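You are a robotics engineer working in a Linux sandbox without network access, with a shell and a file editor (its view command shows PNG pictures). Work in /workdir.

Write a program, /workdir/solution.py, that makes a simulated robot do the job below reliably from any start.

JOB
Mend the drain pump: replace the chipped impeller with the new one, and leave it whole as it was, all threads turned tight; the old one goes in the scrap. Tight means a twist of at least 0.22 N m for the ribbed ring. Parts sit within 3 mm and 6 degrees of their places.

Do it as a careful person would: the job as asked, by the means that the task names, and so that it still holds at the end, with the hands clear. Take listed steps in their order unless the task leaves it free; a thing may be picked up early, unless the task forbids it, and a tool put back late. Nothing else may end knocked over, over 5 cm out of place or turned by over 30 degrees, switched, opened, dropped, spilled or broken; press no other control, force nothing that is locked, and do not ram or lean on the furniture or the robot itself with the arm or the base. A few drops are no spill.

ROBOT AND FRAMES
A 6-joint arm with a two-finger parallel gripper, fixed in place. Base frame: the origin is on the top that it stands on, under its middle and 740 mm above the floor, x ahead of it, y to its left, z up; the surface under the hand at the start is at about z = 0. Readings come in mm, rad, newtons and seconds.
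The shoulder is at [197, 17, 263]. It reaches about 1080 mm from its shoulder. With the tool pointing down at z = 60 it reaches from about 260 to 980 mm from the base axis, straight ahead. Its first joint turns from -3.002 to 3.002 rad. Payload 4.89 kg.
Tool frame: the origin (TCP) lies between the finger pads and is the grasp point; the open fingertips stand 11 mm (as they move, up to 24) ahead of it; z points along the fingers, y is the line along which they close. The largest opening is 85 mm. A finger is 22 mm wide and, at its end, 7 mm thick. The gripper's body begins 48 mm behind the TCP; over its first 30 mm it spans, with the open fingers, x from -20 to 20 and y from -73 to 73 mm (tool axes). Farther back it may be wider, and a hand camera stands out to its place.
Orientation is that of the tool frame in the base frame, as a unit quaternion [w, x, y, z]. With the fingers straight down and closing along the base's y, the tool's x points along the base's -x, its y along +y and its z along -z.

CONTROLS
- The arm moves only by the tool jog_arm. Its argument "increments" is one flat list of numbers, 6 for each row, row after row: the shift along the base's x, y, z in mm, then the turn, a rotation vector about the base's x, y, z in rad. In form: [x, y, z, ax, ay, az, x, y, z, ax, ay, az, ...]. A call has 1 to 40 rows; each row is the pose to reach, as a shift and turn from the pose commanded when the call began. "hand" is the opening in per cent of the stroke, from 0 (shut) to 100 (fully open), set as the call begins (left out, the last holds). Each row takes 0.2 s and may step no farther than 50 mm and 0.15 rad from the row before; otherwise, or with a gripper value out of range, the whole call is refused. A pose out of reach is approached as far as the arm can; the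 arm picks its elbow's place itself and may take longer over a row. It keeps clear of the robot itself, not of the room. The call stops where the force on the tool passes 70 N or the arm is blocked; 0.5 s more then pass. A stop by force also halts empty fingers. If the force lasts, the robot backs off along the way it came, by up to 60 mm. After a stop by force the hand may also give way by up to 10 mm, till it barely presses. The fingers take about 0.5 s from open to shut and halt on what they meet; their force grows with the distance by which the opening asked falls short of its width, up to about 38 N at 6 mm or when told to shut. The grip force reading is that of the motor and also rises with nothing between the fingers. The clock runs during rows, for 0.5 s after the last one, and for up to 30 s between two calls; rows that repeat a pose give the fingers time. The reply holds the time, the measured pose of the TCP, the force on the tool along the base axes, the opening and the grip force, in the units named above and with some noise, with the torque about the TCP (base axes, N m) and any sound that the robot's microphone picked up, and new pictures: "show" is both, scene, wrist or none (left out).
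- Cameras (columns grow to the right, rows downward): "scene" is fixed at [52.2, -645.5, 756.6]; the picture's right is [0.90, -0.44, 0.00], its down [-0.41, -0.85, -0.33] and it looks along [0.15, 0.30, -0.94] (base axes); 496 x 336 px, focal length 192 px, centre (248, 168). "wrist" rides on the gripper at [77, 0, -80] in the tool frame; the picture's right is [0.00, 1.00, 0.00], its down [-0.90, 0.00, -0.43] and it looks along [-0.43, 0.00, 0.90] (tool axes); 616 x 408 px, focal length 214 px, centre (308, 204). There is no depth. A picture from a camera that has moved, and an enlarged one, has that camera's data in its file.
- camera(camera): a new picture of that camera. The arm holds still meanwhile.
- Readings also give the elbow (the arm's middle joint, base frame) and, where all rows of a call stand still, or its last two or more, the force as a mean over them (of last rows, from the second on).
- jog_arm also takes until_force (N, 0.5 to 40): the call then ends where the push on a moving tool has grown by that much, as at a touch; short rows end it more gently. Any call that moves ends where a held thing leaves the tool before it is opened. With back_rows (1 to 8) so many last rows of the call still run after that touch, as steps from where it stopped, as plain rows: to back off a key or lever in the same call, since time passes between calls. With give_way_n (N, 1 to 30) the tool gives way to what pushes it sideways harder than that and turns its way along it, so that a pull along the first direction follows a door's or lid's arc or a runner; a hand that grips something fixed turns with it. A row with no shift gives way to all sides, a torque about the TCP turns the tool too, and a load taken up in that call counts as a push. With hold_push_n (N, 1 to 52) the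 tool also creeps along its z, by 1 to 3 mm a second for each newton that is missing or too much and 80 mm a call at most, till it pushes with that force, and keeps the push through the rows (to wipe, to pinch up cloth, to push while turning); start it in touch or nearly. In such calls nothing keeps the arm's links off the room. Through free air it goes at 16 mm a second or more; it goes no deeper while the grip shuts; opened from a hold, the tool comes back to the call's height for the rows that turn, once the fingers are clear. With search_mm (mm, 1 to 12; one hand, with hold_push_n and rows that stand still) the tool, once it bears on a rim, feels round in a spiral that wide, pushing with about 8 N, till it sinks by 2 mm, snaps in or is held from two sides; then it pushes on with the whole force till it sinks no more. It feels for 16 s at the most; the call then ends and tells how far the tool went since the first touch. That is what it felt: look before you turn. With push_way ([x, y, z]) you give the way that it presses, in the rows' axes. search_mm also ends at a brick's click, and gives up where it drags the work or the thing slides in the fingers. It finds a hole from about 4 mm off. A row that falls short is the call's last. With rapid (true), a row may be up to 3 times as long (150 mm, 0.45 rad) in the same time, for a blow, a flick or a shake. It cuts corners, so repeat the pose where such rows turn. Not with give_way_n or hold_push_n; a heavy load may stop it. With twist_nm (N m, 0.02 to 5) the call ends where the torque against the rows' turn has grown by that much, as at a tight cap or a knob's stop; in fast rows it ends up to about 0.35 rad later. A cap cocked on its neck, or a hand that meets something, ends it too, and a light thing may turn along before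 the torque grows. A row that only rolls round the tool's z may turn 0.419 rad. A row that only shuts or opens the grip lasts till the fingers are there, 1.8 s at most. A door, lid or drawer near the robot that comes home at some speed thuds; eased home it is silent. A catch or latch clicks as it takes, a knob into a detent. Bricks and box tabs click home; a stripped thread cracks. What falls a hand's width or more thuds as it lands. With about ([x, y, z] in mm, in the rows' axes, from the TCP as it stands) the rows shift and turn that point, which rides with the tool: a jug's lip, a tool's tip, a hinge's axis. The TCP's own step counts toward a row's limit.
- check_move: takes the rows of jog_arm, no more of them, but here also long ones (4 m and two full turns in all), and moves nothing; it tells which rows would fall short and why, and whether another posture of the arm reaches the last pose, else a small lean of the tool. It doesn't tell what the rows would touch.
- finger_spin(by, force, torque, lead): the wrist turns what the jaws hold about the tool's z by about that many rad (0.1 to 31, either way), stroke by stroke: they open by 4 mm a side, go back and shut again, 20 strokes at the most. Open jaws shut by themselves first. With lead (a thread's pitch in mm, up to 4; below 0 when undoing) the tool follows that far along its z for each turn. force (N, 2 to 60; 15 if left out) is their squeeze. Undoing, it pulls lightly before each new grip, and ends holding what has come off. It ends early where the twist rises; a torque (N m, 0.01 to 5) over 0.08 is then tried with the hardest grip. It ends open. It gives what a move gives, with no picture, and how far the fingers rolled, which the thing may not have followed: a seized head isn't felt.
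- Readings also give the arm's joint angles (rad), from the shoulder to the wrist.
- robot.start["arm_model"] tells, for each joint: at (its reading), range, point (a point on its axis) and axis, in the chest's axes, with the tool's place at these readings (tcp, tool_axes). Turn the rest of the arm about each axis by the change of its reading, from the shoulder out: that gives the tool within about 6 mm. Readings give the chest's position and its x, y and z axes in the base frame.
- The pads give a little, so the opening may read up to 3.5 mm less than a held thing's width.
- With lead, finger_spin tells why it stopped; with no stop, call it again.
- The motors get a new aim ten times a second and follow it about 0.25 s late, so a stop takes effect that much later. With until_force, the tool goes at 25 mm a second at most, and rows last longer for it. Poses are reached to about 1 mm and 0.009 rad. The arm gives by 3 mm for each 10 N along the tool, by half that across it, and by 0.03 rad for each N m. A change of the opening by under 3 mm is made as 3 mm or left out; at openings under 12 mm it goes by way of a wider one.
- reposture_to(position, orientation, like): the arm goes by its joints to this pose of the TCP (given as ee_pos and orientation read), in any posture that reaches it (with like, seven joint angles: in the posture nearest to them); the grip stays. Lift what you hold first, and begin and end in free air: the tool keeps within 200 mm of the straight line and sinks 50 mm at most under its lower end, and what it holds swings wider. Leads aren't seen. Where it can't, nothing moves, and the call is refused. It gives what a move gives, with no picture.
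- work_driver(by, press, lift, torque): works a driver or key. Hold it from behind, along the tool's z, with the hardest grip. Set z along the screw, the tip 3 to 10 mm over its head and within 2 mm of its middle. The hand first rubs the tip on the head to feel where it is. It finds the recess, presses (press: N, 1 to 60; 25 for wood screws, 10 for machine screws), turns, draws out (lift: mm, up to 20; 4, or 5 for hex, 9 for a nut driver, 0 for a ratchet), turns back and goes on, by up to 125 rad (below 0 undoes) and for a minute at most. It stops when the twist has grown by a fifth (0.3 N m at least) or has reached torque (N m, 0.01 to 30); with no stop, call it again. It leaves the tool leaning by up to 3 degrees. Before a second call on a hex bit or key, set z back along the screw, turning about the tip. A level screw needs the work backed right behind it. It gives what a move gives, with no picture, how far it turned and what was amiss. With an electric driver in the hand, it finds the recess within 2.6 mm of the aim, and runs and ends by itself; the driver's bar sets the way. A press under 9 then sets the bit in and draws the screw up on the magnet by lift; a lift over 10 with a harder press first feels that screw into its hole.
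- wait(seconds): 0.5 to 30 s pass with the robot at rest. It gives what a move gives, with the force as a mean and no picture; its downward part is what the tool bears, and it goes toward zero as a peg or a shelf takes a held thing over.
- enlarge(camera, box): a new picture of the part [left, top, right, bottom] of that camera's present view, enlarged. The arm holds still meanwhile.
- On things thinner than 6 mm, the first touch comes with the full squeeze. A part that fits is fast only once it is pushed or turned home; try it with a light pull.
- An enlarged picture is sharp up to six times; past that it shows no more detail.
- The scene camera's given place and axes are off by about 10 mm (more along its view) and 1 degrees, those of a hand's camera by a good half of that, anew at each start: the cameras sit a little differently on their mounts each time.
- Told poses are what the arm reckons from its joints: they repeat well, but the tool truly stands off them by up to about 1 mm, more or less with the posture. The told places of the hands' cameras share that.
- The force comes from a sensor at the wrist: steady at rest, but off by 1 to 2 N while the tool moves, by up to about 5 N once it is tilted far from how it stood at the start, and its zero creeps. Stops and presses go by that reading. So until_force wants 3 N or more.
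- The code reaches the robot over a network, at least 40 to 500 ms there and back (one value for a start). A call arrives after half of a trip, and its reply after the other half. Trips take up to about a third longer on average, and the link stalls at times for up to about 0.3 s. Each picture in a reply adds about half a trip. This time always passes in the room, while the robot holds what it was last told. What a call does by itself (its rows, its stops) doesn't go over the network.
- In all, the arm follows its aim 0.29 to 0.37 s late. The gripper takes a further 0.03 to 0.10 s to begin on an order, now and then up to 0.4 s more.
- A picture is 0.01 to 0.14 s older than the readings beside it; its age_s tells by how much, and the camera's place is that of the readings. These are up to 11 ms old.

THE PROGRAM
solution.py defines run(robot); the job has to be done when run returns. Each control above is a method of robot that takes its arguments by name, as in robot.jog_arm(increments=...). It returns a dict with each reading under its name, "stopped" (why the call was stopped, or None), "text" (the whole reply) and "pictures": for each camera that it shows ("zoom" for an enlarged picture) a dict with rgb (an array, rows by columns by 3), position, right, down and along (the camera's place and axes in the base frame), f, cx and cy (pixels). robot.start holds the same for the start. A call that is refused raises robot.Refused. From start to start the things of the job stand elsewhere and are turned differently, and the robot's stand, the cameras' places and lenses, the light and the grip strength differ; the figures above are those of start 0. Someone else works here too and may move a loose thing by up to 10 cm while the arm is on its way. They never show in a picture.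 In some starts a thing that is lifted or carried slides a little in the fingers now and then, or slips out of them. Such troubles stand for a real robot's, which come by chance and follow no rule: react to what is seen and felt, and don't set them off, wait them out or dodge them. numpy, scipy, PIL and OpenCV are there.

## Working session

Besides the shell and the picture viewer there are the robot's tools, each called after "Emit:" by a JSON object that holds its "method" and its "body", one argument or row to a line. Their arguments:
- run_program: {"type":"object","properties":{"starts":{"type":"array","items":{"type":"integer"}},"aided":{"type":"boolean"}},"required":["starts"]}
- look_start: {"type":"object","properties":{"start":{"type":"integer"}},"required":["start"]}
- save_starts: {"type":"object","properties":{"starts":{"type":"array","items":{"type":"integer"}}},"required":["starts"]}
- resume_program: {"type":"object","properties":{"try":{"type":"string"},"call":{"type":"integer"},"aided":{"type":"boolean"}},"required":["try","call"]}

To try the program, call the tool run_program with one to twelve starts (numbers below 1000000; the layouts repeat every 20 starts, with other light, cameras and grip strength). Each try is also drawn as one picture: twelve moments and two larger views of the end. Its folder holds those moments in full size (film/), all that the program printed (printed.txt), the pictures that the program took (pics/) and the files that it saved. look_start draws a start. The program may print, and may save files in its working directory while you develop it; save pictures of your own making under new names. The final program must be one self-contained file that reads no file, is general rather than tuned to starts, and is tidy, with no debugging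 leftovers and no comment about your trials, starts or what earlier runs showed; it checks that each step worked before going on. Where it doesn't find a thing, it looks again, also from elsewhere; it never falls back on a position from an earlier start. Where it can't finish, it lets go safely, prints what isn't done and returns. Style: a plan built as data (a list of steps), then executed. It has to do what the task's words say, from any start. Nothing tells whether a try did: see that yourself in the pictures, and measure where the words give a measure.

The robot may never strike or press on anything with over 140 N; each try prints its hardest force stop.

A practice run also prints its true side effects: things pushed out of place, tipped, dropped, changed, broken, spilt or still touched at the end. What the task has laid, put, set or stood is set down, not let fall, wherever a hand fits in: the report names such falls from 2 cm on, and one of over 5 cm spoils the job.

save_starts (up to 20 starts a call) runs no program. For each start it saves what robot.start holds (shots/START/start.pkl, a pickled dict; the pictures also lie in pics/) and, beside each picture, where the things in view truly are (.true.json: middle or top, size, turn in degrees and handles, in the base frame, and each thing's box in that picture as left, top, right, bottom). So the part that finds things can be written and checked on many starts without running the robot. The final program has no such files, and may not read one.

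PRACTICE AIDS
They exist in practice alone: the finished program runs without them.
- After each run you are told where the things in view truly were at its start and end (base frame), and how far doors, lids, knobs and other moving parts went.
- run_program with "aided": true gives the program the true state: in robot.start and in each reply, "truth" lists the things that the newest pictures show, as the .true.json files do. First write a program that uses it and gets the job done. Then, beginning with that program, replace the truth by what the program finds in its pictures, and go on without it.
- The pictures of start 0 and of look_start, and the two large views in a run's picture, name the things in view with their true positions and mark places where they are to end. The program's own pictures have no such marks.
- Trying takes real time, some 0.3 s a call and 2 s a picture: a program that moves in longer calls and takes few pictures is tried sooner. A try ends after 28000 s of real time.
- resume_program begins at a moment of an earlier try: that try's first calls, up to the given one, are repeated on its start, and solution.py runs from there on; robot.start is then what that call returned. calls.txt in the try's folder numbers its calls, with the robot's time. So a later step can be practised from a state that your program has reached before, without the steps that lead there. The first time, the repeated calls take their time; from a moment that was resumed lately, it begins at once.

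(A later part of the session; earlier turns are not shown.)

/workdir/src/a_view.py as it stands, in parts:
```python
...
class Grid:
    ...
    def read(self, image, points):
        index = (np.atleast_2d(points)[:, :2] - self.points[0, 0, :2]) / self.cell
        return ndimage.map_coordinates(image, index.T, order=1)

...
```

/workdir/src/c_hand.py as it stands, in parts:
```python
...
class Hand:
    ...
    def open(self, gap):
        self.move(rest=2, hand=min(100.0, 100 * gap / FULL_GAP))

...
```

```bash
cd /workdir && cat src/c_hand.py && cat src/aided.py && ls runs
```

```text
# ---------------------------------------------------------------- the hand

STRAIGHT_DOWN = np.diag([-1.0, 1.0, -1.0])
PALM = 48.0
FULL_GAP = 85.0


def pointing_down(yaw):
    return turn(Z, yaw) @ STRAIGHT_DOWN


def tip_lead(gap):
    """How far the fingertips stand ahead of the TCP at this opening."""
    return float(np.interp(gap, [15, 43, 58, 73, 85], [24.7, 22.4, 19.9, 15.7, 11.0]))


class Hand:
    """The arm, its gripper and its camera. Keeps track of the pose last commanded."""

    def __init__(self, robot):
        self.robot = robot
        self.reading = robot.start
        self.aim, self.aim_axes = self.place, self.axes
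        self.lens = robot.start["pictures"]["wrist"]
        told = View(self.lens)
        self.mount = self.axes.T @ (told.origin - self.place), self.axes.T @ told.axes
        self.mount_error = np.zeros(6)
        self.tint = None

    @property
    def place(self):
        return np.array(self.reading["ee_pos"], float)

    @property
    def axes(self):
        w, x, y, z = self.reading["orientation"]
        return Rotation.from_quat([x, y, z, w]).as_matrix()

    @property
    def gap(self):
        return self.reading["finger_gap"]

    @property
    def force(self):
        return np.array(self.reading.get("mean force", self.reading["force"]), float)

    @property
    def yaw(self):
        """The turn about the vertical, counted so that it never jumps within the wrist's range."""
        joints = self.reading["joint angles"]
        by_joints = joints[0] - joints[-1]
        roll = self.aim_axes @ STRAIGHT_DOWN
        return by_joints + wrap(math.atan2(roll[1, 0] - roll[0, 1], roll[0, 0] + roll[1, 1]) - by_joints)

    def yaw_range(self, place):
        """The yaws that the wrist reaches when the tool points down at this place."""
        swing = wrap(math.atan2(place[1], place[0]) - math.atan2(self.aim[1], self.aim[0]))
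        middle = self.reading["joint angles"][0] + swing
        return middle - 2.75, middle + 2.75

    def rebase(self):
        self.aim, self.aim_axes = self.place, self.axes

    def run_rows(self, poses, **options):
        """Pass through these (place, axes); returns why the arm stopped early, or None."""
        for first in range(0, len(poses), 40):
            batch = poses[first:first + 40]
            rows = [np.r_[place - self.aim, rotvec(axes @ self.aim_axes.T)] for place, axes in batch]
            self.reading = self.robot.jog_arm(increments=np.ravel(rows).tolist(), **options)
            self.aim, self.aim_axes = batch[-1]
            if self.reading["stopped"]:
                self.rebase()
                return self.reading["stopped"]
        return None

    def move(self, place=None, axes=None, step=35.0, rest=0, **options):
        """Go along a straight line, then stand still for so many rows."""
        place = self.aim if place is None else np.asarray(place, float)
        axes = self.aim_axes if axes is None else axes
        shift, swing = place - self.aim, rotvec(axes @ self.aim_axes.T)
        count = max(1, math.ceil(np.linalg.norm(shift) / step), math.ceil(np.linalg.norm(swing) / 0.14))
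        poses = [(self.aim + shift * i / count, turn(swing, i / count) @ self.aim_axes)
                 for i in range(1, count + 1)]
        return self.run_rows(poses + poses[-1:] * rest, **options)

    def go(self, place=None, yaw=None, step=35.0, **options):
        """Move through free air, pointing down."""
        place = self.aim if place is None else np.asarray(place, float)
        yaw = self.yaw if yaw is None else yaw
        stopped = None
        for left in range(max(1, math.ceil(abs(yaw - self.yaw) / 2.8)), 0, -1):
            stopped = stopped or self.move(self.aim + (place - self.aim) / left,
                                           pointing_down(self.yaw + (yaw - self.yaw) / left), step, **options)
        if not stopped and np.linalg.norm(self.place - place) > 1.5:
            self.rebase()
            stopped = self.move(place, pointing_down(yaw), **options)
        return stopped

    def centre_on(self, place):
        """Trim the last tenths of a millimetre, which the joints' friction leaves."""
        for _ in range(3):
            miss = at(place - self.place, 0)
            if np.linalg.norm(miss) < 0.35:
                break
            self.move(self.aim + 0.6 * miss)

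    def lower(self, z, force=4.0, step=2.5):
        """Sink to the height z; True if something was touched before."""
        return bool(self.move(at(self.aim, z), step=step, until_force=force))

    def open(self, gap):
        self.move(rest=2, hand=min(100.0, 100 * gap / FULL_GAP))

    def shut(self):
        self.move(rest=3, hand=0)

    def spin(self, **options):
        self.reading = self.robot.finger_spin(**options)
        self.rebase()
        return self.reading["stopped"] or ""

    def look(self):
        self.reading = self.robot.camera(camera="wrist")
        picture = self.reading["pictures"]["wrist"]
        self.tint = tint_of(picture) if self.tint is None else self.tint
        return View(picture, self.mount_error, self.tint)

    def look_at(self, point, radius):
        """An enlarged view of everything within the radius round the point."""
        right, down, along = (self.axes @ self.mount[1]).T
        whole = View({**self.lens, "position": self.place + self.axes @ self.mount[0],
                      "right": right, "down": down, "along": along}, self.mount_error)
        size = np.array(self.lens["rgb"].shape[1::-1])
        half = np.minimum(radius * whole.f / whole.depth(point) * size / size[1], size / 2)
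        middle = np.clip(whole.project(point), half, size - half)
        box = np.rint(np.r_[middle - half, middle + half]).astype(int).tolist()
        picture = self.robot.enlarge(camera="wrist", box=box)["pictures"]["zoom"]
        return View(picture, self.mount_error, self.tint)

import pickle
def run(robot):
    h=Hand(robot); LOG=[]; T={}
    def truth():
        r=robot.camera(camera='wrist'); 
        for t in r['truth']: T[t['name']]=t
        return r
    def rec(label,name,pt=None,rad=40):
        r=truth(); t=T.get(name); seen=name in [x['name'] for x in r['truth']]
        c=np.array(t.get('centre',t.get('top')))+off
        v=h.look_at(c if pt is None else pt,rad)
        LOG.append(dict(label=label,name=name,pic=v.picture,whole=r['pictures']['wrist'],me=h.mount_error,tint=h.tint,tcp=h.place,axes=h.axes,gap=h.gap,truth=t,off=off,all=r['truth']))
        print('%5.0f'%h.reading['time'],label,name,'seen' if seen else 'UNSEEN','c',np.round(c,1),'rel',np.round(h.axes.T@(c-h.place),1),'yaw',t['yaw'],'tilt',t.get('tilt'),'gap',h.gap)
        return c
    def chk(s,w=''):
        if s: 
            print('   STOP',w,s[:100]); 
            if 'left' in s or 'slip' in s or 'lost' in s: raise Trouble(s)
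    def travel(xy,z,yaw=None):
        if h.aim[2]<z: chk(h.go(at(h.aim,z),step=20),'up')
        chk(h.go(at(xy,h.aim[2]),yaw),'side'); chk(h.go(at(xy,z)),'down')
    try:
        pump=max(sum([pump_sightings(View(p)) for p in robot.start['pictures'].values()],[]),key=lambda x:x[0])[1]
        travel(pump,400,0); h.look()
        pump,head=plate_pose(np.array(screw_heads(h.look_at(at(pump,20),110),pump)))
        views=[]
        for dx,dy,z,yaw in [(0,0,380,0),(0,0,220,-math.pi),(-77,0,200,-math.pi),(77,0,200,0),(30,70,200,0),(30,-70,200,0),(0,0,180,0)]:
            h.go(at(pump,z)+turn(Z,head)@[dx,dy,0],head+yaw); views.append(h.look_at(at(pump,7),70))
        h.mount_error,pump,head=calibrate(views,pump,head)
        h.go(at(pump,380),0)
        truth(); off=at(pump-T['ribbed ring']['centre'],0); print('off',off,h.mount_error)
        rec('survey','pump housing',rad=60)
        obst=[(pump,75),(T['new impeller']['centre'],20),(T['scrap']['top'],85)]
        def spot():
            best=None
            for a in np.arange(0.3,4.8,0.1):
                for r in (130,150,170):
                    p=pump+r*np.array([math.cos(a),math.sin(a),0])
                    if p[0]>pump[0]+30 or p[1]>-300: continue
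                    s=min(min(flat_distance(p,o)-q for o,q in obst),80)-0.01*r
                    if best is None or s>best[0]: best=(s,p)
            obst.append((best[1],30)); return best[1]
        h.go(at(pump,175),0); rec('hover','pump housing')
        h.go(at(pump,106)); h.lower(88,4,1.5); palm=h.place[2]; print('palm',palm)
        for i in range(5):
            h.go(at(pump,palm+2.5),0)
            s=h.spin(by=-4.2,force=30,lead=-3,torque=1.0); print('spin',s,h.place,h.gap)
            if 'come off' in s: break
        rec('off','ribbed ring')
        chk(h.go(at(pump,190),step=8)); rec('lifted','ribbed ring')
        s1=spot(); travel(s1,190,0); rec('carried','ribbed ring'); chk(h.go(at(s1,50))); h.lower(15); rec('down','ribbed ring'); h.open(75)
        travel(pump,190); rec('hover','pump housing'); h.go(at(pump,110)); h.shut(); rec('gripped','pump housing')
        chk(h.go(at(pump,160),step=8)); rec('lifted','pump housing')
        s2=spot(); travel(s2,160); rec('carried','pump housing'); chk(h.go(at(s2,50))); h.lower(20); rec('down','pump housing'); h.open(70)
        travel(pump,160); h.open(35); rec('hover','chipped impeller',rad=25); h.go(at(pump,121.8)); h.shut(); rec('gripped','chipped impeller',rad=25)
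        f=[]
        for i in range(6): chk(h.move(h.aim+[0,0,5],step=2)); f.append(h.force[2])
        print('pull',f)
        chk(h.go(at(pump,160))); rec('lifted','chipped impeller',rad=25)
        tr=np.array(T['scrap']['top'])+off
        travel(tr,160); rec('carried','chipped impeller',rad=25); tr=np.array(T['scrap']['top'])+off
        chk(h.go(at(tr,80))); tr=rec('tray','scrap',rad=100); chk(h.go(at(tr,55))); h.lower(30); rec('down','chipped impeller',rad=25); h.open(35)
        h.go(at(h.aim,160)); rec('left','chipped impeller',rad=60)
        def pick(name,z,gap,yaw,rad):
            c=np.array(T[name]['centre'])+off
            for i in range(3):
                travel(c,190 if i==0 else z+70,yaw); h.open(gap); h.go(at(c,z+70)); c2=rec('hover',name,rad=rad)
                if flat_distance(c,c2)<3:
                    h.go(at(c,z)); c2=rec('around',name,rad=rad)
                    if flat_distance(c,c2)<3: break
                print('MOVED'); c=c2
            h.shut(); rec('gripped',name,rad=rad)
        c=np.array(T['new impeller']['centre'])
        pick('new impeller',37.8,35,0 if c[0]<pump[0]+20 or abs(c[1]-pump[1])>60 else -1.57,25)
        chk(h.go(at(h.aim,160))); rec('lifted','new impeller',rad=25); travel(pump,160,0); rec('carried','new impeller',rad=25)
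        h.go(at(pump,145)); h.centre_on(pump); rec('over','new impeller',rad=25)
        h.lower(125,4,1); z=h.place[2]; f=[]
        if z<138.3:
            for i in range(10):
                h.move(h.aim-[0,0,4],step=1.5,rest=1); f.append((h.place[2],h.force[2]))
                if h.force[2]>45 or h.place[2]<121: break
        print('first touch',z,np.round(f,1).tolist()); rec('pushed','new impeller',rad=25)
        h.move(at(h.aim,h.place[2]),step=4); h.open(35); h.go(at(pump,160)); rec('fitted','new impeller',rad=25)
        pick('pump housing',32,70,0,50)
        chk(h.go(at(h.aim,160))); rec('lifted','pump housing'); travel(pump,160,0); rec('carried','pump housing')
        h.go(at(pump,148)); h.centre_on(pump); h.lower(100,6,2); print('housing at',h.place); rec('pushed','pump housing'); h.open(70); h.go(at(pump,180)); rec('fitted','pump housing')
        pick('ribbed ring',29,78,0,40)
        chk(h.go(at(h.aim,185))); rec('lifted','ribbed ring'); travel(pump,185,0); rec('carried','ribbed ring')
        h.centre_on(pump); h.lower(95,6,3); print('ring at',h.place); rec('pushed','ribbed ring')
        for i in range(5):
            s=h.spin(by=4.5,force=30,lead=3,torque=0.4); print('spin',s,h.place,h.gap,h.reading['fingers rolled'])
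            if s: break
            h.go(at(pump,palm+2.5))
        h.open(85); h.go(at(pump,180)); h.go(yaw=0); rec('end','pump housing')
    except Trouble as e:
        print('TROUBLE',e)
        robot.wait(seconds=2); r=truth(); print(r['truth']); h.go(at(h.aim,300)); r=truth(); print(r['truth'])
    finally:
        pickle.dump(LOG,open('log.pkl','wb'))
        print('.\n'*900)
002_start0
003_start0
004_start0
005_start0
006_start0
007_start0
008_start0
009_start0
010_start0
011_start0
012_start0
012_start1
012_start13
012_start15
012_start4
012_start6
013_start1
013_start2
```

```bash
cd /workdir && python3 - <<'E'
import re
s=open('src/c_hand.py').read()
s=s.replace('''        self.reading = self.robot.camera(camera="wrist")
        picture = self.reading["pictures"]["wrist"]
''','''        picture = self.robot.camera(camera="wrist")["pictures"]["wrist"]
''')
open('src/c_hand.py','w').write(s)
s=open('src/aided.py').read()
s=s.replace("        print('.\\n'*900)\n","")
s=s.replace("import pickle\n","import pickle,builtins\n_F=open('dev.txt','w')\ndef print(*a):\n    builtins.print(*a,file=_F,flush=True)\n")
open('src/aided.py','w').write(s)
E
cat src/a_view.py src/c_hand.py src/aided.py > solution.py; tail -5 solution.py; cat shots/1/pics/*wrist*.true.json | head -c 1500
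```

```text
    except Trouble as e:
        print('TROUBLE',e)
        robot.wait(seconds=2); r=truth(); print(r['truth']); h.go(at(h.aim,300)); r=truth(); print(r['truth'])
    finally:
        pickle.dump(LOG,open('log.pkl','wb'))
{"time_s": 0.0, "things": [{"name": "new impeller", "centre": [198.0, -656.0, 12.0], "size": [32.0, 32.0, 24.0], "yaw": 72.0, "tilt": 0, "foot_top_z": [0.0, 24.0], "box": [257, 247, 271, 262]}, {"name": "pump housing", "centre": [305.0, -550.0, 111.0], "size": [49.0, 49.0, 66.0], "yaw": -90.0, "tilt": 0, "foot_top_z": [78.0, 144.0], "box": [300, 309, 320, 345]}, {"name": "ribbed ring", "centre": [305.0, -550.0, 76.0], "size": [58.0, 58.0, 20.0], "yaw": -90.0, "tilt": 0, "foot_top_z": [66.0, 86.0], "box": [297, 299, 323, 320]}, {"name": "scrap", "top": [353.0, -783.0, 4.0], "size": [134.0, 94.0], "yaw": -91.0}]}
```

Emit:
{"method": "run_program", "body": {
  "starts": [1],
  "aided": true
}}

```text
start 1: the program ran to its end; ended at 345 s after 217 calls; force stops 0; side effects: none; picture: runs/014_start1/film.png
truly, at the start (base frame, mm): new impeller middle [198.0, -656.0, 12.0], turned 72.0 degrees; pump housing middle [305.0, -550.0, 111.0], turned -90.0 degrees; ribbed ring middle [305.0, -550.0, 76.0], turned -90.0 degrees; scrap top [353.0, -783.0, 4.0], turned -91.0 degrees
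truly, at the end (base frame, mm): pump housing middle [305.0, -550.0, 111.0], turned -85.0 degrees; ribbed ring middle [305.0, -550.0, 76.0], turned -153.0 degrees; chipped impeller middle [353.0, -782.0, 16.0], turned -90.0 degrees; scrap top [353.0, -783.0, 4.0], turned -91.0 degrees; scrap tray middle [353.0, -783.0, 13.0], turned -91.0 degrees; drain pump leaflet middle [580.0, -674.0, 133.0], turned -103.0 degrees
```

```bash
cd /workdir && ls runs/014_start1 && cat runs/014_start1/dev.txt
```

```text
calls.txt
dev.txt
film
film.png
log.pkl
pics
printed.txt
solution.py
off [0.75981903 0.87071572 0.        ] [-8.68032892e-01 -2.19320295e+00 -9.19795893e+00 -1.29612099e-03
  1.03854811e-02 -4.31808606e-03]
   31 survey pump housing seen c [ 305.8 -549.1  111. ] rel [  0.7   0.8 269.4] yaw -90.0 tilt 0 gap 85.2
   34 hover pump housing seen c [ 305.8 -549.1  111. ] rel [ 0.1  0.3 63.9] yaw -90.0 tilt 0 gap 85.2
palm 95.4
spin  [ 305.2 -549.6   99.6] 72.0
spin  [ 305.5 -549.6  100.9] 71.6
spin it has come off its thread and is still held [ 305.5 -549.   104.6] 57.2
  104 off ribbed ring seen c [ 305.8 -549.1   87. ] rel [-0.1 -0.3 17.6] yaw -88.0 tilt 0 gap 57.2
  108 lifted ribbed ring seen c [ 305.8 -549.1  173. ] rel [-0.  -0.2 18.1] yaw -88.0 tilt 0 gap 57.2
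  111 carried ribbed ring seen c [ 335.8 -381.1  172. ] rel [-0.6  0.7 17.8] yaw -148.0 tilt 1 gap 57.2
  116 down ribbed ring seen c [ 334.8 -381.1   10. ] rel [ 0.2  0.7 18.2] yaw -148.0 tilt 0 gap 57.2
  124 hover pump housing seen c [ 305.8 -549.1  111. ] rel [ 0.1  0.5 79.3] yaw -90.0 tilt 0 gap 75.2
  127 gripped pump housing seen c [ 305.8 -549.1  111. ] rel [ 0.2  0.4 -0.7] yaw -90.0 tilt 0 gap 42.0
  130 lifted pump housing seen c [ 305.8 -548.1  161. ] rel [ 0.   0.9 -0.5] yaw -90.0 tilt 0 gap 42.0
  133 carried pump housing seen c [ 219.8 -402.1  161. ] rel [ 0.2  0.3 -1. ] yaw -90.0 tilt 0 gap 42.0
  138 down pump housing seen c [ 219.8 -402.1   33. ] rel [ 0.4  0.4 -0.7] yaw -90.0 tilt 0 gap 42.0
  146 hover chipped impeller seen c [ 305.8 -549.1   96. ] rel [-0.6 -0.2 64.1] yaw -90.0 tilt 0 gap 34.8
  150 gripped chipped impeller seen c [ 305.8 -549.1   96. ] rel [-0.4  0.4 25.8] yaw -90.0 tilt 0 gap 14.0
pull [np.float64(-11.7), np.float64(-19.2), np.float64(-19.0), np.float64(-0.7), np.float64(-0.6), np.float64(-0.7)]
  159 lifted chipped impeller seen c [ 305.8 -548.1  134. ] rel [-0.4  0.8 25.6] yaw -90.0 tilt 1 gap 14.0
  163 carried chipped impeller seen c [ 353.8 -781.1  134. ] rel [-0.5  0.4 26.1] yaw -90.0 tilt 1 gap 14.0
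  165 tray scrap seen c [ 353.8 -782.1    4. ] rel [-0.3 -0.2 75.9] yaw -91.0 tilt None gap 14.0
  168 down chipped impeller seen c [ 353.8 -781.1   16. ] rel [-0.3  0.9 25.9] yaw -90.0 tilt 0 gap 14.0
  172 left chipped impeller seen c [ 353.8 -781.1   16. ] rel [ -0.2   1.4 144.3] yaw -90.0 tilt 0 gap 34.8
  180 hover new impeller seen c [ 198.8 -655.1   12. ] rel [ 0.2 -1.1 95.2] yaw 72.0 tilt 0 gap 34.8
  181 around new impeller seen c [ 198.8 -655.1   12. ] rel [ 0.4  0.5 26. ] yaw 72.0 tilt 0 gap 34.8
  184 gripped new impeller seen c [ 198.8 -655.1   12. ] rel [ 0.4  0.2 26.1] yaw 72.0 tilt 0 gap 13.6
  186 lifted new impeller seen c [ 198.8 -654.1  134. ] rel [ 0.2  1.  26.2] yaw 72.0 tilt 0 gap 13.6
  189 carried new impeller seen c [ 305.8 -549.1  134. ] rel [ 0.3 -0.2 26. ] yaw 72.0 tilt 0 gap 13.6
  190 over new impeller seen c [ 305.8 -548.1  119. ] rel [ 0.1  1.1 25.9] yaw 72.0 tilt 0 gap 13.6
first touch 135.0 [[134.0, 6.9], [131.5, 9.4], [128.7, 13.5], [124.8, 13.7], [122.2, 15.8], [121.8, 25.6], [119.9, 31.0]]
  205 pushed new impeller seen c [ 305.8 -549.1   96. ] rel [ 0.1  0.9 23.9] yaw 72.0 tilt 0 gap 13.6
  210 fitted new impeller seen c [ 305.8 -549.1   96. ] rel [-0.3 -1.1 63.6] yaw 72.0 tilt 0 gap 34.8
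  217 hover pump housing seen c [ 156.8 -356.1   33. ] rel [63.1 45.2 68.7] yaw -88.0 tilt 0 gap 70.8
MOVED
  223 hover pump housing seen c [ 140.8 -343.1   33. ] rel [15.6 12.3 69.3] yaw -86.0 tilt 0 gap 70.8
MOVED
  227 hover pump housing seen c [ 140.8 -343.1   33. ] rel [ 0.3 -0.5 69.3] yaw -86.0 tilt 0 gap 70.8
  229 around pump housing seen c [ 140.8 -343.1   33. ] rel [-0.1 -1.4 -0.7] yaw -86.0 tilt 0 gap 70.8
  231 gripped pump housing seen c [ 139.8 -341.1   33. ] rel [ 0.9  0.7 -0.7] yaw -85.0 tilt 0 gap 41.6
  233 lifted pump housing seen c [ 139.8 -342.1  161. ] rel [ 0.8  0.1 -0.4] yaw -85.0 tilt 0 gap 41.6
  237 carried pump housing seen c [ 304.8 -548.1  161. ] rel [ 0.5  0.6 -1.2] yaw -85.0 tilt 0 gap 41.6
housing at [ 306.  -549.4  110.1]
  244 pushed pump housing seen c [ 305.8 -549.1  111. ] rel [ 0.2  0.3 -0.9] yaw -85.0 tilt 0 gap 41.6
  248 fitted pump housing seen c [ 305.8 -549.1  111. ] rel [-0.1 -0.4 69.1] yaw -85.0 tilt 0 gap 70.8
  255 hover ribbed ring seen c [ 334.8 -381.1   10. ] rel [-0.1 -0.2 88.9] yaw -148.0 tilt 0 gap 78.8
  256 around ribbed ring seen c [ 334.8 -381.1   10. ] rel [-0.2 -0.6 18.9] yaw -148.0 tilt 0 gap 78.8
  259 gripped ribbed ring seen c [ 334.8 -380.1   10. ] rel [-0.2  0.4 19.1] yaw -147.0 tilt 0 gap 56.8
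  261 lifted ribbed ring seen c [ 334.8 -380.1  166. ] rel [-0.3  0.4 19.1] yaw -147.0 tilt 0 gap 56.8
  264 carried ribbed ring seen c [ 306.8 -548.1  166. ] rel [-0.9  0.7 19.1] yaw -147.0 tilt 0 gap 56.8
ring at [ 305.1 -549.6  101. ]
  271 pushed ribbed ring seen c [ 305.8 -549.1   82. ] rel [-0.7  0.5 19. ] yaw -147.0 tilt 0 gap 56.8
spin  [ 305.2 -549.4   98.7] 71.2 4.503
spin  [ 305.2 -549.7   96.3] 71.2 4.503
spin the twist at the wrist rose to the torque asked for [ 305.  -549.7   96.1] 71.2 3.56
  345 end pump housing seen c [ 305.8 -549.1  111. ] rel [ 0.6 -0.5 68.9] yaw -85.0 tilt 0 gap 85.2
```

View /workdir/runs/014_start1/film.png

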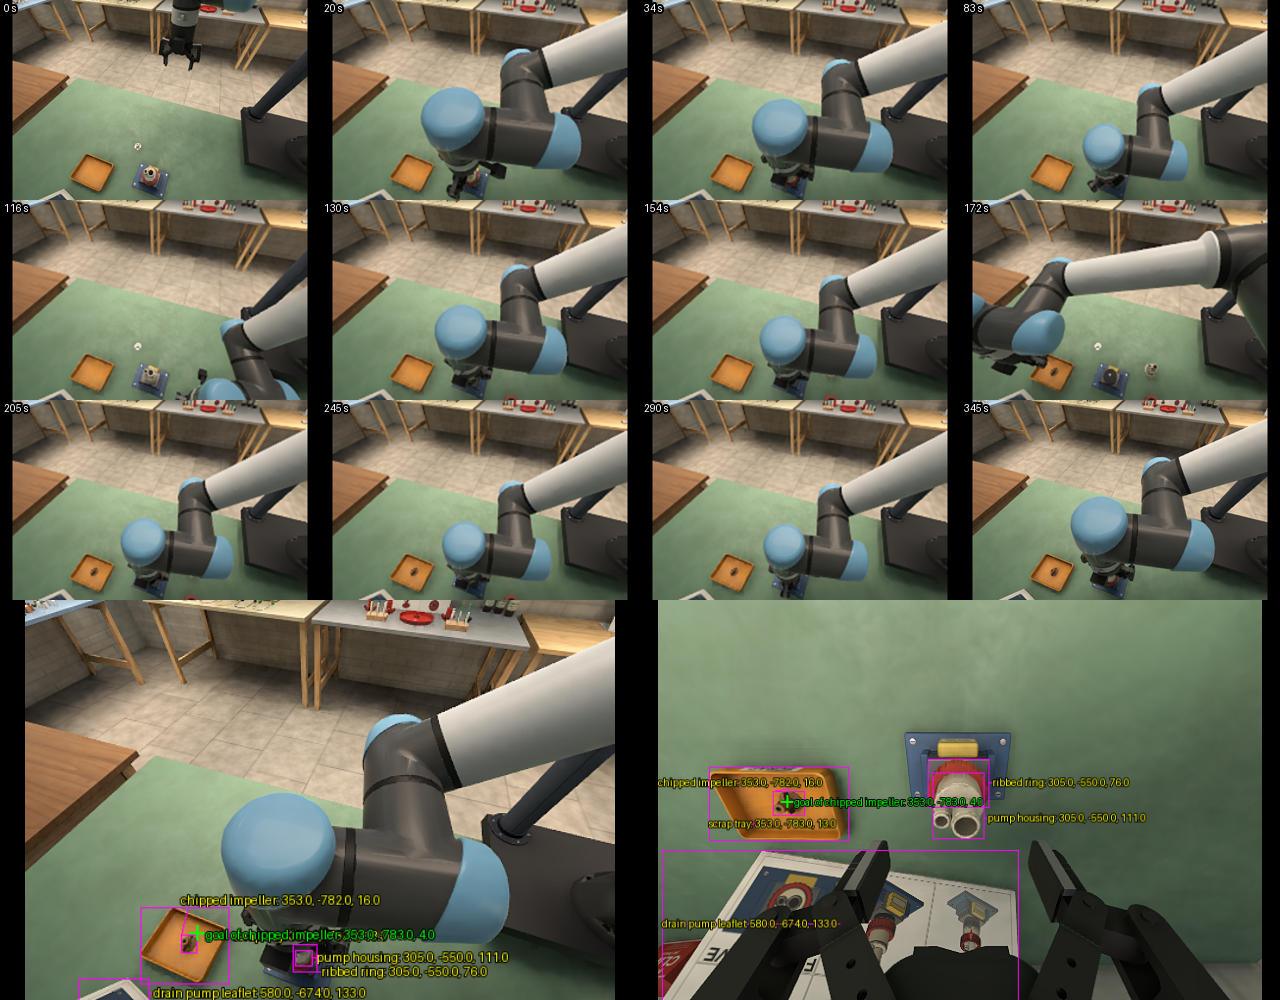

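Emit:
{"method": "run_program", "body": {
  "starts": [0,2,3,4,5,6,7,8,9,10,11,12],
  "aided": true
}}

```text
start 0: the program ran to its end; ended at 384 s after 214 calls; force stops 0; side effects: none; picture: runs/015_start0/film.png
truly, at the start (base frame, mm): new impeller middle [295.0, -825.0, 12.0], turned -141.0 degrees; pump housing middle [255.0, -600.0, 111.0], turned -90.0 degrees; ribbed ring middle [255.0, -600.0, 76.0], turned -90.0 degrees; scrap top [161.0, -838.0, 4.0], turned -97.0 degrees; drain pump leaflet middle [516.0, -635.0, 133.0], turned -78.0 degrees
truly, at the end (base frame, mm): pump housing middle [255.0, -600.0, 111.0], turned -90.0 degrees; ribbed ring middle [255.0, -600.0, 76.0], turned -157.0 degrees; chipped impeller middle [161.0, -839.0, 16.0], turned -90.0 degrees; scrap top [161.0, -838.0, 4.0], turned -97.0 degrees; drain pump leaflet middle [516.0, -635.0, 133.0], turned -78.0 degrees; scrap tray middle [161.0, -838.0, 13.0], turned -97.0 degrees

start 2: the program ran to its end; ended at 373 s after 220 calls; force stops 0; side effects: none; picture: runs/015_start2/film.png
truly, at the start (base frame, mm): new impeller middle [96.0, -674.0, 12.0], turned -58.0 degrees; pump housing middle [205.0, -550.0, 111.0], turned -90.0 degrees; ribbed ring middle [205.0, -550.0, 76.0], turned -90.0 degrees; scrap top [209.0, -831.0, 4.0], turned -121.0 degrees; drain pump leaflet middle [503.0, -517.0, 133.0], turned -75.0 degrees; scrap tray middle [209.0, -831.0, 13.0], turned -121.0 degrees
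truly, at the end (base frame, mm): pump housing middle [205.0, -550.0, 111.0], turned -90.0 degrees; ribbed ring middle [205.0, -550.0, 76.0], turned -155.0 degrees; chipped impeller middle [209.0, -831.0, 16.0], turned -90.0 degrees; scrap top [209.0, -831.0, 4.0], turned -121.0 degrees; drain pump leaflet middle [503.0, -517.0, 133.0], turned -75.0 degrees; scrap tray middle [209.0, -831.0, 13.0], turned -121.0 degrees

start 3: the program ran to its end; ended at 393 s after 205 calls; force stops 0; side effects: none; picture: runs/015_start3/film.png
truly, at the start (base frame, mm): new impeller middle [149.0, -558.0, 12.0], turned 122.0 degrees; pump housing middle [255.0, -500.0, 111.0], turned -90.0 degrees; ribbed ring middle [255.0, -500.0, 76.0], turned -90.0 degrees; scrap top [119.0, -666.0, 4.0], turned -165.0 degrees; scrap tray middle [119.0, -666.0, 13.0], turned -165.0 degrees
truly, at the end (base frame, mm): pump housing middle [255.0, -500.0, 111.0], turned -90.0 degrees; ribbed ring middle [255.0, -500.0, 76.0], turned -153.0 degrees; chipped impeller middle [119.0, -665.0, 16.0], turned -90.0 degrees; scrap top [119.0, -666.0, 4.0], turned -165.0 degrees; scrap tray middle [119.0, -666.0, 13.0], turned -165.0 degrees; drain pump leaflet middle [534.0, -632.0, 133.0], turned -69.0 degrees

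start 4: the program ran to its end; ended at 379 s after 215 calls; force stops 0; side effects: none; picture: runs/015_start4/film.png
truly, at the start (base frame, mm): new impeller middle [215.0, -543.0, 12.0], turned 112.0 degrees; pump housing middle [305.0, -450.0, 111.0], turned -90.0 degrees; ribbed ring middle [305.0, -450.0, 76.0], turned -90.0 degrees; scrap top [355.0, -724.0, 4.0], turned 14.0 degrees; drain pump leaflet middle [551.0, -381.0, 133.0], turned -72.0 degrees; scrap tray middle [355.0, -724.0, 13.0], turned 14.0 degrees
truly, at the end (base frame, mm): pump housing middle [305.0, -450.0, 111.0], turned -94.0 degrees; ribbed ring middle [305.0, -450.0, 76.0], turned -157.0 degrees; chipped impeller middle [356.0, -723.0, 16.0], turned -90.0 degrees; scrap top [355.0, -724.0, 4.0], turned 14.0 degrees; drain pump leaflet middle [551.0, -381.0, 133.0], turned -72.0 degrees; scrap tray middle [355.0, -724.0, 13.0], turned 14.0 degrees

start 5: the program crashed; ended at 7 s after 7 calls; force stops 0; side effects: none; picture: runs/015_start5/film.png
truly, at the start (base frame, mm): new impeller middle [310.0, -581.0, 12.0], turned -139.0 degrees; pump housing middle [255.0, -400.0, 111.0], turned -90.0 degrees; ribbed ring middle [255.0, -400.0, 76.0], turned -90.0 degrees; scrap top [247.0, -761.0, 4.0], turned -97.0 degrees
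truly, at the end (base frame, mm): new impeller middle [310.0, -581.0, 12.0], turned -139.0 degrees; pump housing middle [255.0, -400.0, 111.0], turned -90.0 degrees; ribbed ring middle [255.0, -400.0, 76.0], turned -90.0 degrees; scrap top [247.0, -761.0, 4.0], turned -97.0 degrees
Traceback (most recent call last):
  File "solution.py", line 389, in run
    pump,head=plate_pose(np.array(screw_heads(h.look_at(at(pump,20),110),pump)))
    ^^^^^^^^^
TypeError: cannot unpack non-iterable NoneType object

start 6: the program crashed; ended at 6 s after 5 calls; force stops 0; side effects: none; picture: runs/015_start6/film.png
truly, at the start (base frame, mm): new impeller middle [365.0, -739.0, 12.0], turned 166.0 degrees; pump housing middle [305.0, -600.0, 111.0], turned -90.0 degrees; ribbed ring middle [305.0, -600.0, 76.0], turned -90.0 degrees; drain pump leaflet middle [576.0, -493.0, 133.0], turned -79.0 degrees
truly, at the end (base frame, mm): new impeller middle [365.0, -739.0, 12.0], turned 166.0 degrees; pump housing middle [305.0, -600.0, 111.0], turned -90.0 degrees; ribbed ring middle [305.0, -600.0, 76.0], turned -90.0 degrees; scrap top [284.0, -884.0, 4.0], turned -90.0 degrees
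Traceback (most recent call last):
  File "solution.py", line 389, in run
    pump,head=plate_pose(np.array(screw_heads(h.look_at(at(pump,20),110),pump)))
    ^^^^^^^^^
TypeError: cannot unpack non-iterable NoneType object

start 7: the program ran to its end; ended at 327 s after 226 calls; force stops 1, the hardest at 96 N; side effects: none; picture: runs/015_start7/film.png
truly, at the start (base frame, mm): new impeller middle [320.0, -348.0, 12.0], turned 179.0 degrees; pump housing middle [255.0, -450.0, 111.0], turned -90.0 degrees; ribbed ring middle [255.0, -450.0, 76.0], turned -90.0 degrees; scrap top [214.0, -785.0, 4.0], turned -90.0 degrees; drain pump leaflet middle [502.0, -441.0, 133.0], turned -95.0 degrees; scrap tray middle [214.0, -785.0, 13.0], turned -90.0 degrees
truly, at the end (base frame, mm): new impeller middle [255.0, -450.0, 97.0], turned -176.0 degrees; pump housing middle [91.0, -391.0, 33.0], turned -88.0 degrees; ribbed ring middle [255.0, -450.0, 76.0], turned -147.0 degrees; chipped impeller middle [214.0, -785.0, 16.0], turned -90.0 degrees; scrap top [214.0, -785.0, 4.0], turned -90.0 degrees; drain pump leaflet middle [502.0, -441.0, 133.0], turned -95.0 degrees; scrap tray middle [214.0, -785.0, 13.0], turned -90.0 degrees

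start 8: the program ran to its end; ended at 334 s after 209 calls; force stops 0; side effects: none; picture: runs/015_start8/film.png
truly, at the start (base frame, mm): new impeller middle [238.0, -632.0, 12.0], turned -29.0 degrees; pump housing middle [305.0, -500.0, 111.0], turned -90.0 degrees; ribbed ring middle [305.0, -500.0, 76.0], turned -90.0 degrees; scrap top [311.0, -762.0, 4.0], turned -98.0 degrees; drain pump leaflet middle [575.0, -602.0, 133.0], turned -110.0 degrees
truly, at the end (base frame, mm): pump housing middle [305.0, -500.0, 111.0], turned -91.0 degrees; ribbed ring middle [305.0, -500.0, 76.0], turned -24.0 degrees; chipped impeller middle [311.0, -763.0, 16.0], turned -90.0 degrees; scrap top [311.0, -762.0, 4.0], turned -98.0 degrees; drain pump leaflet middle [575.0, -602.0, 133.0], turned -110.0 degrees; scrap tray middle [311.0, -762.0, 13.0], turned -98.0 degrees

start 9: the program ran to its end; ended at 435 s after 209 calls; force stops 0; side effects: none; picture: runs/015_start9/film.png
truly, at the start (base frame, mm): new impeller middle [278.0, -713.0, 12.0], turned -153.0 degrees; pump housing middle [255.0, -550.0, 111.0], turned -90.0 degrees; ribbed ring middle [255.0, -550.0, 76.0], turned -90.0 degrees; scrap top [263.0, -884.0, 4.0], turned -94.0 degrees
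truly, at the end (base frame, mm): pump housing middle [255.0, -550.0, 111.0], turned -82.0 degrees; ribbed ring middle [255.0, -550.0, 76.0], turned -146.0 degrees; chipped impeller middle [263.0, -884.0, 16.0], turned -90.0 degrees; scrap top [263.0, -884.0, 4.0], turned -94.0 degrees; drain pump leaflet middle [538.0, -668.0, 133.0], turned -104.0 degrees; scrap tray middle [263.0, -884.0, 13.0], turned -94.0 degrees

start 10: the program ran to its end; ended at 316 s after 204 calls; force stops 0; side effects: none; picture: runs/015_start10/film.png
truly, at the start (base frame, mm): new impeller middle [157.0, -589.0, 12.0], turned -3.0 degrees; pump housing middle [305.0, -450.0, 111.0], turned -90.0 degrees; ribbed ring middle [305.0, -450.0, 76.0], turned -90.0 degrees; scrap top [236.0, -790.0, 4.0], turned -83.0 degrees; drain pump leaflet middle [564.0, -441.0, 133.0], turned -80.0 degrees
truly, at the end (base frame, mm): pump housing middle [305.0, -450.0, 111.0], turned -98.0 degrees; ribbed ring middle [305.0, -450.0, 76.0], turned -154.0 degrees; chipped impeller middle [236.0, -790.0, 16.0], turned -90.0 degrees; scrap top [236.0, -790.0, 4.0], turned -83.0 degrees; drain pump leaflet middle [564.0, -441.0, 133.0], turned -80.0 degrees; scrap tray middle [236.0, -790.0, 13.0], turned -83.0 degrees

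start 11: the program ran to its end; ended at 319 s after 205 calls; force stops 0; side effects: none; picture: runs/015_start11/film.png
truly, at the start (base frame, mm): new impeller middle [426.0, -552.0, 12.0], turned 150.0 degrees; pump housing middle [305.0, -500.0, 111.0], turned -90.0 degrees; ribbed ring middle [305.0, -500.0, 76.0], turned -90.0 degrees; scrap top [362.0, -854.0, 4.0], turned -68.0 degrees; drain pump leaflet middle [594.0, -531.0, 133.0], turned -85.0 degrees
truly, at the end (base frame, mm): pump housing middle [305.0, -500.0, 111.0], turned -99.0 degrees; ribbed ring middle [305.0, -500.0, 82.0], turned -16.0 degrees; chipped impeller middle [361.0, -855.0, 16.0], turned -90.0 degrees; scrap top [362.0, -854.0, 4.0], turned -68.0 degrees; drain pump leaflet middle [594.0, -531.0, 133.0], turned -85.0 degrees; scrap tray middle [362.0, -854.0, 13.0], turned -68.0 degrees

start 12: the program ran to its end; ended at 346 s after 220 calls; force stops 0; side effects: none; picture: runs/015_start12/film.png
truly, at the start (base frame, mm): new impeller middle [205.0, -536.0, 12.0], turned -145.0 degrees; pump housing middle [305.0, -550.0, 111.0], turned -90.0 degrees; ribbed ring middle [305.0, -550.0, 76.0], turned -90.0 degrees; scrap top [261.0, -769.0, 4.0], turned -26.0 degrees
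truly, at the end (base frame, mm): pump housing middle [305.0, -550.0, 111.0], turned -90.0 degrees; ribbed ring middle [305.0, -550.0, 76.0], turned -154.0 degrees; chipped impeller middle [260.0, -769.0, 16.0], turned -90.0 degrees; scrap top [261.0, -769.0, 4.0], turned -26.0 degrees; scrap tray middle [261.0, -769.0, 13.0], turned -26.0 degrees; drain pump leaflet middle [660.0, -578.0, 133.0], turned -89.0 degrees
```

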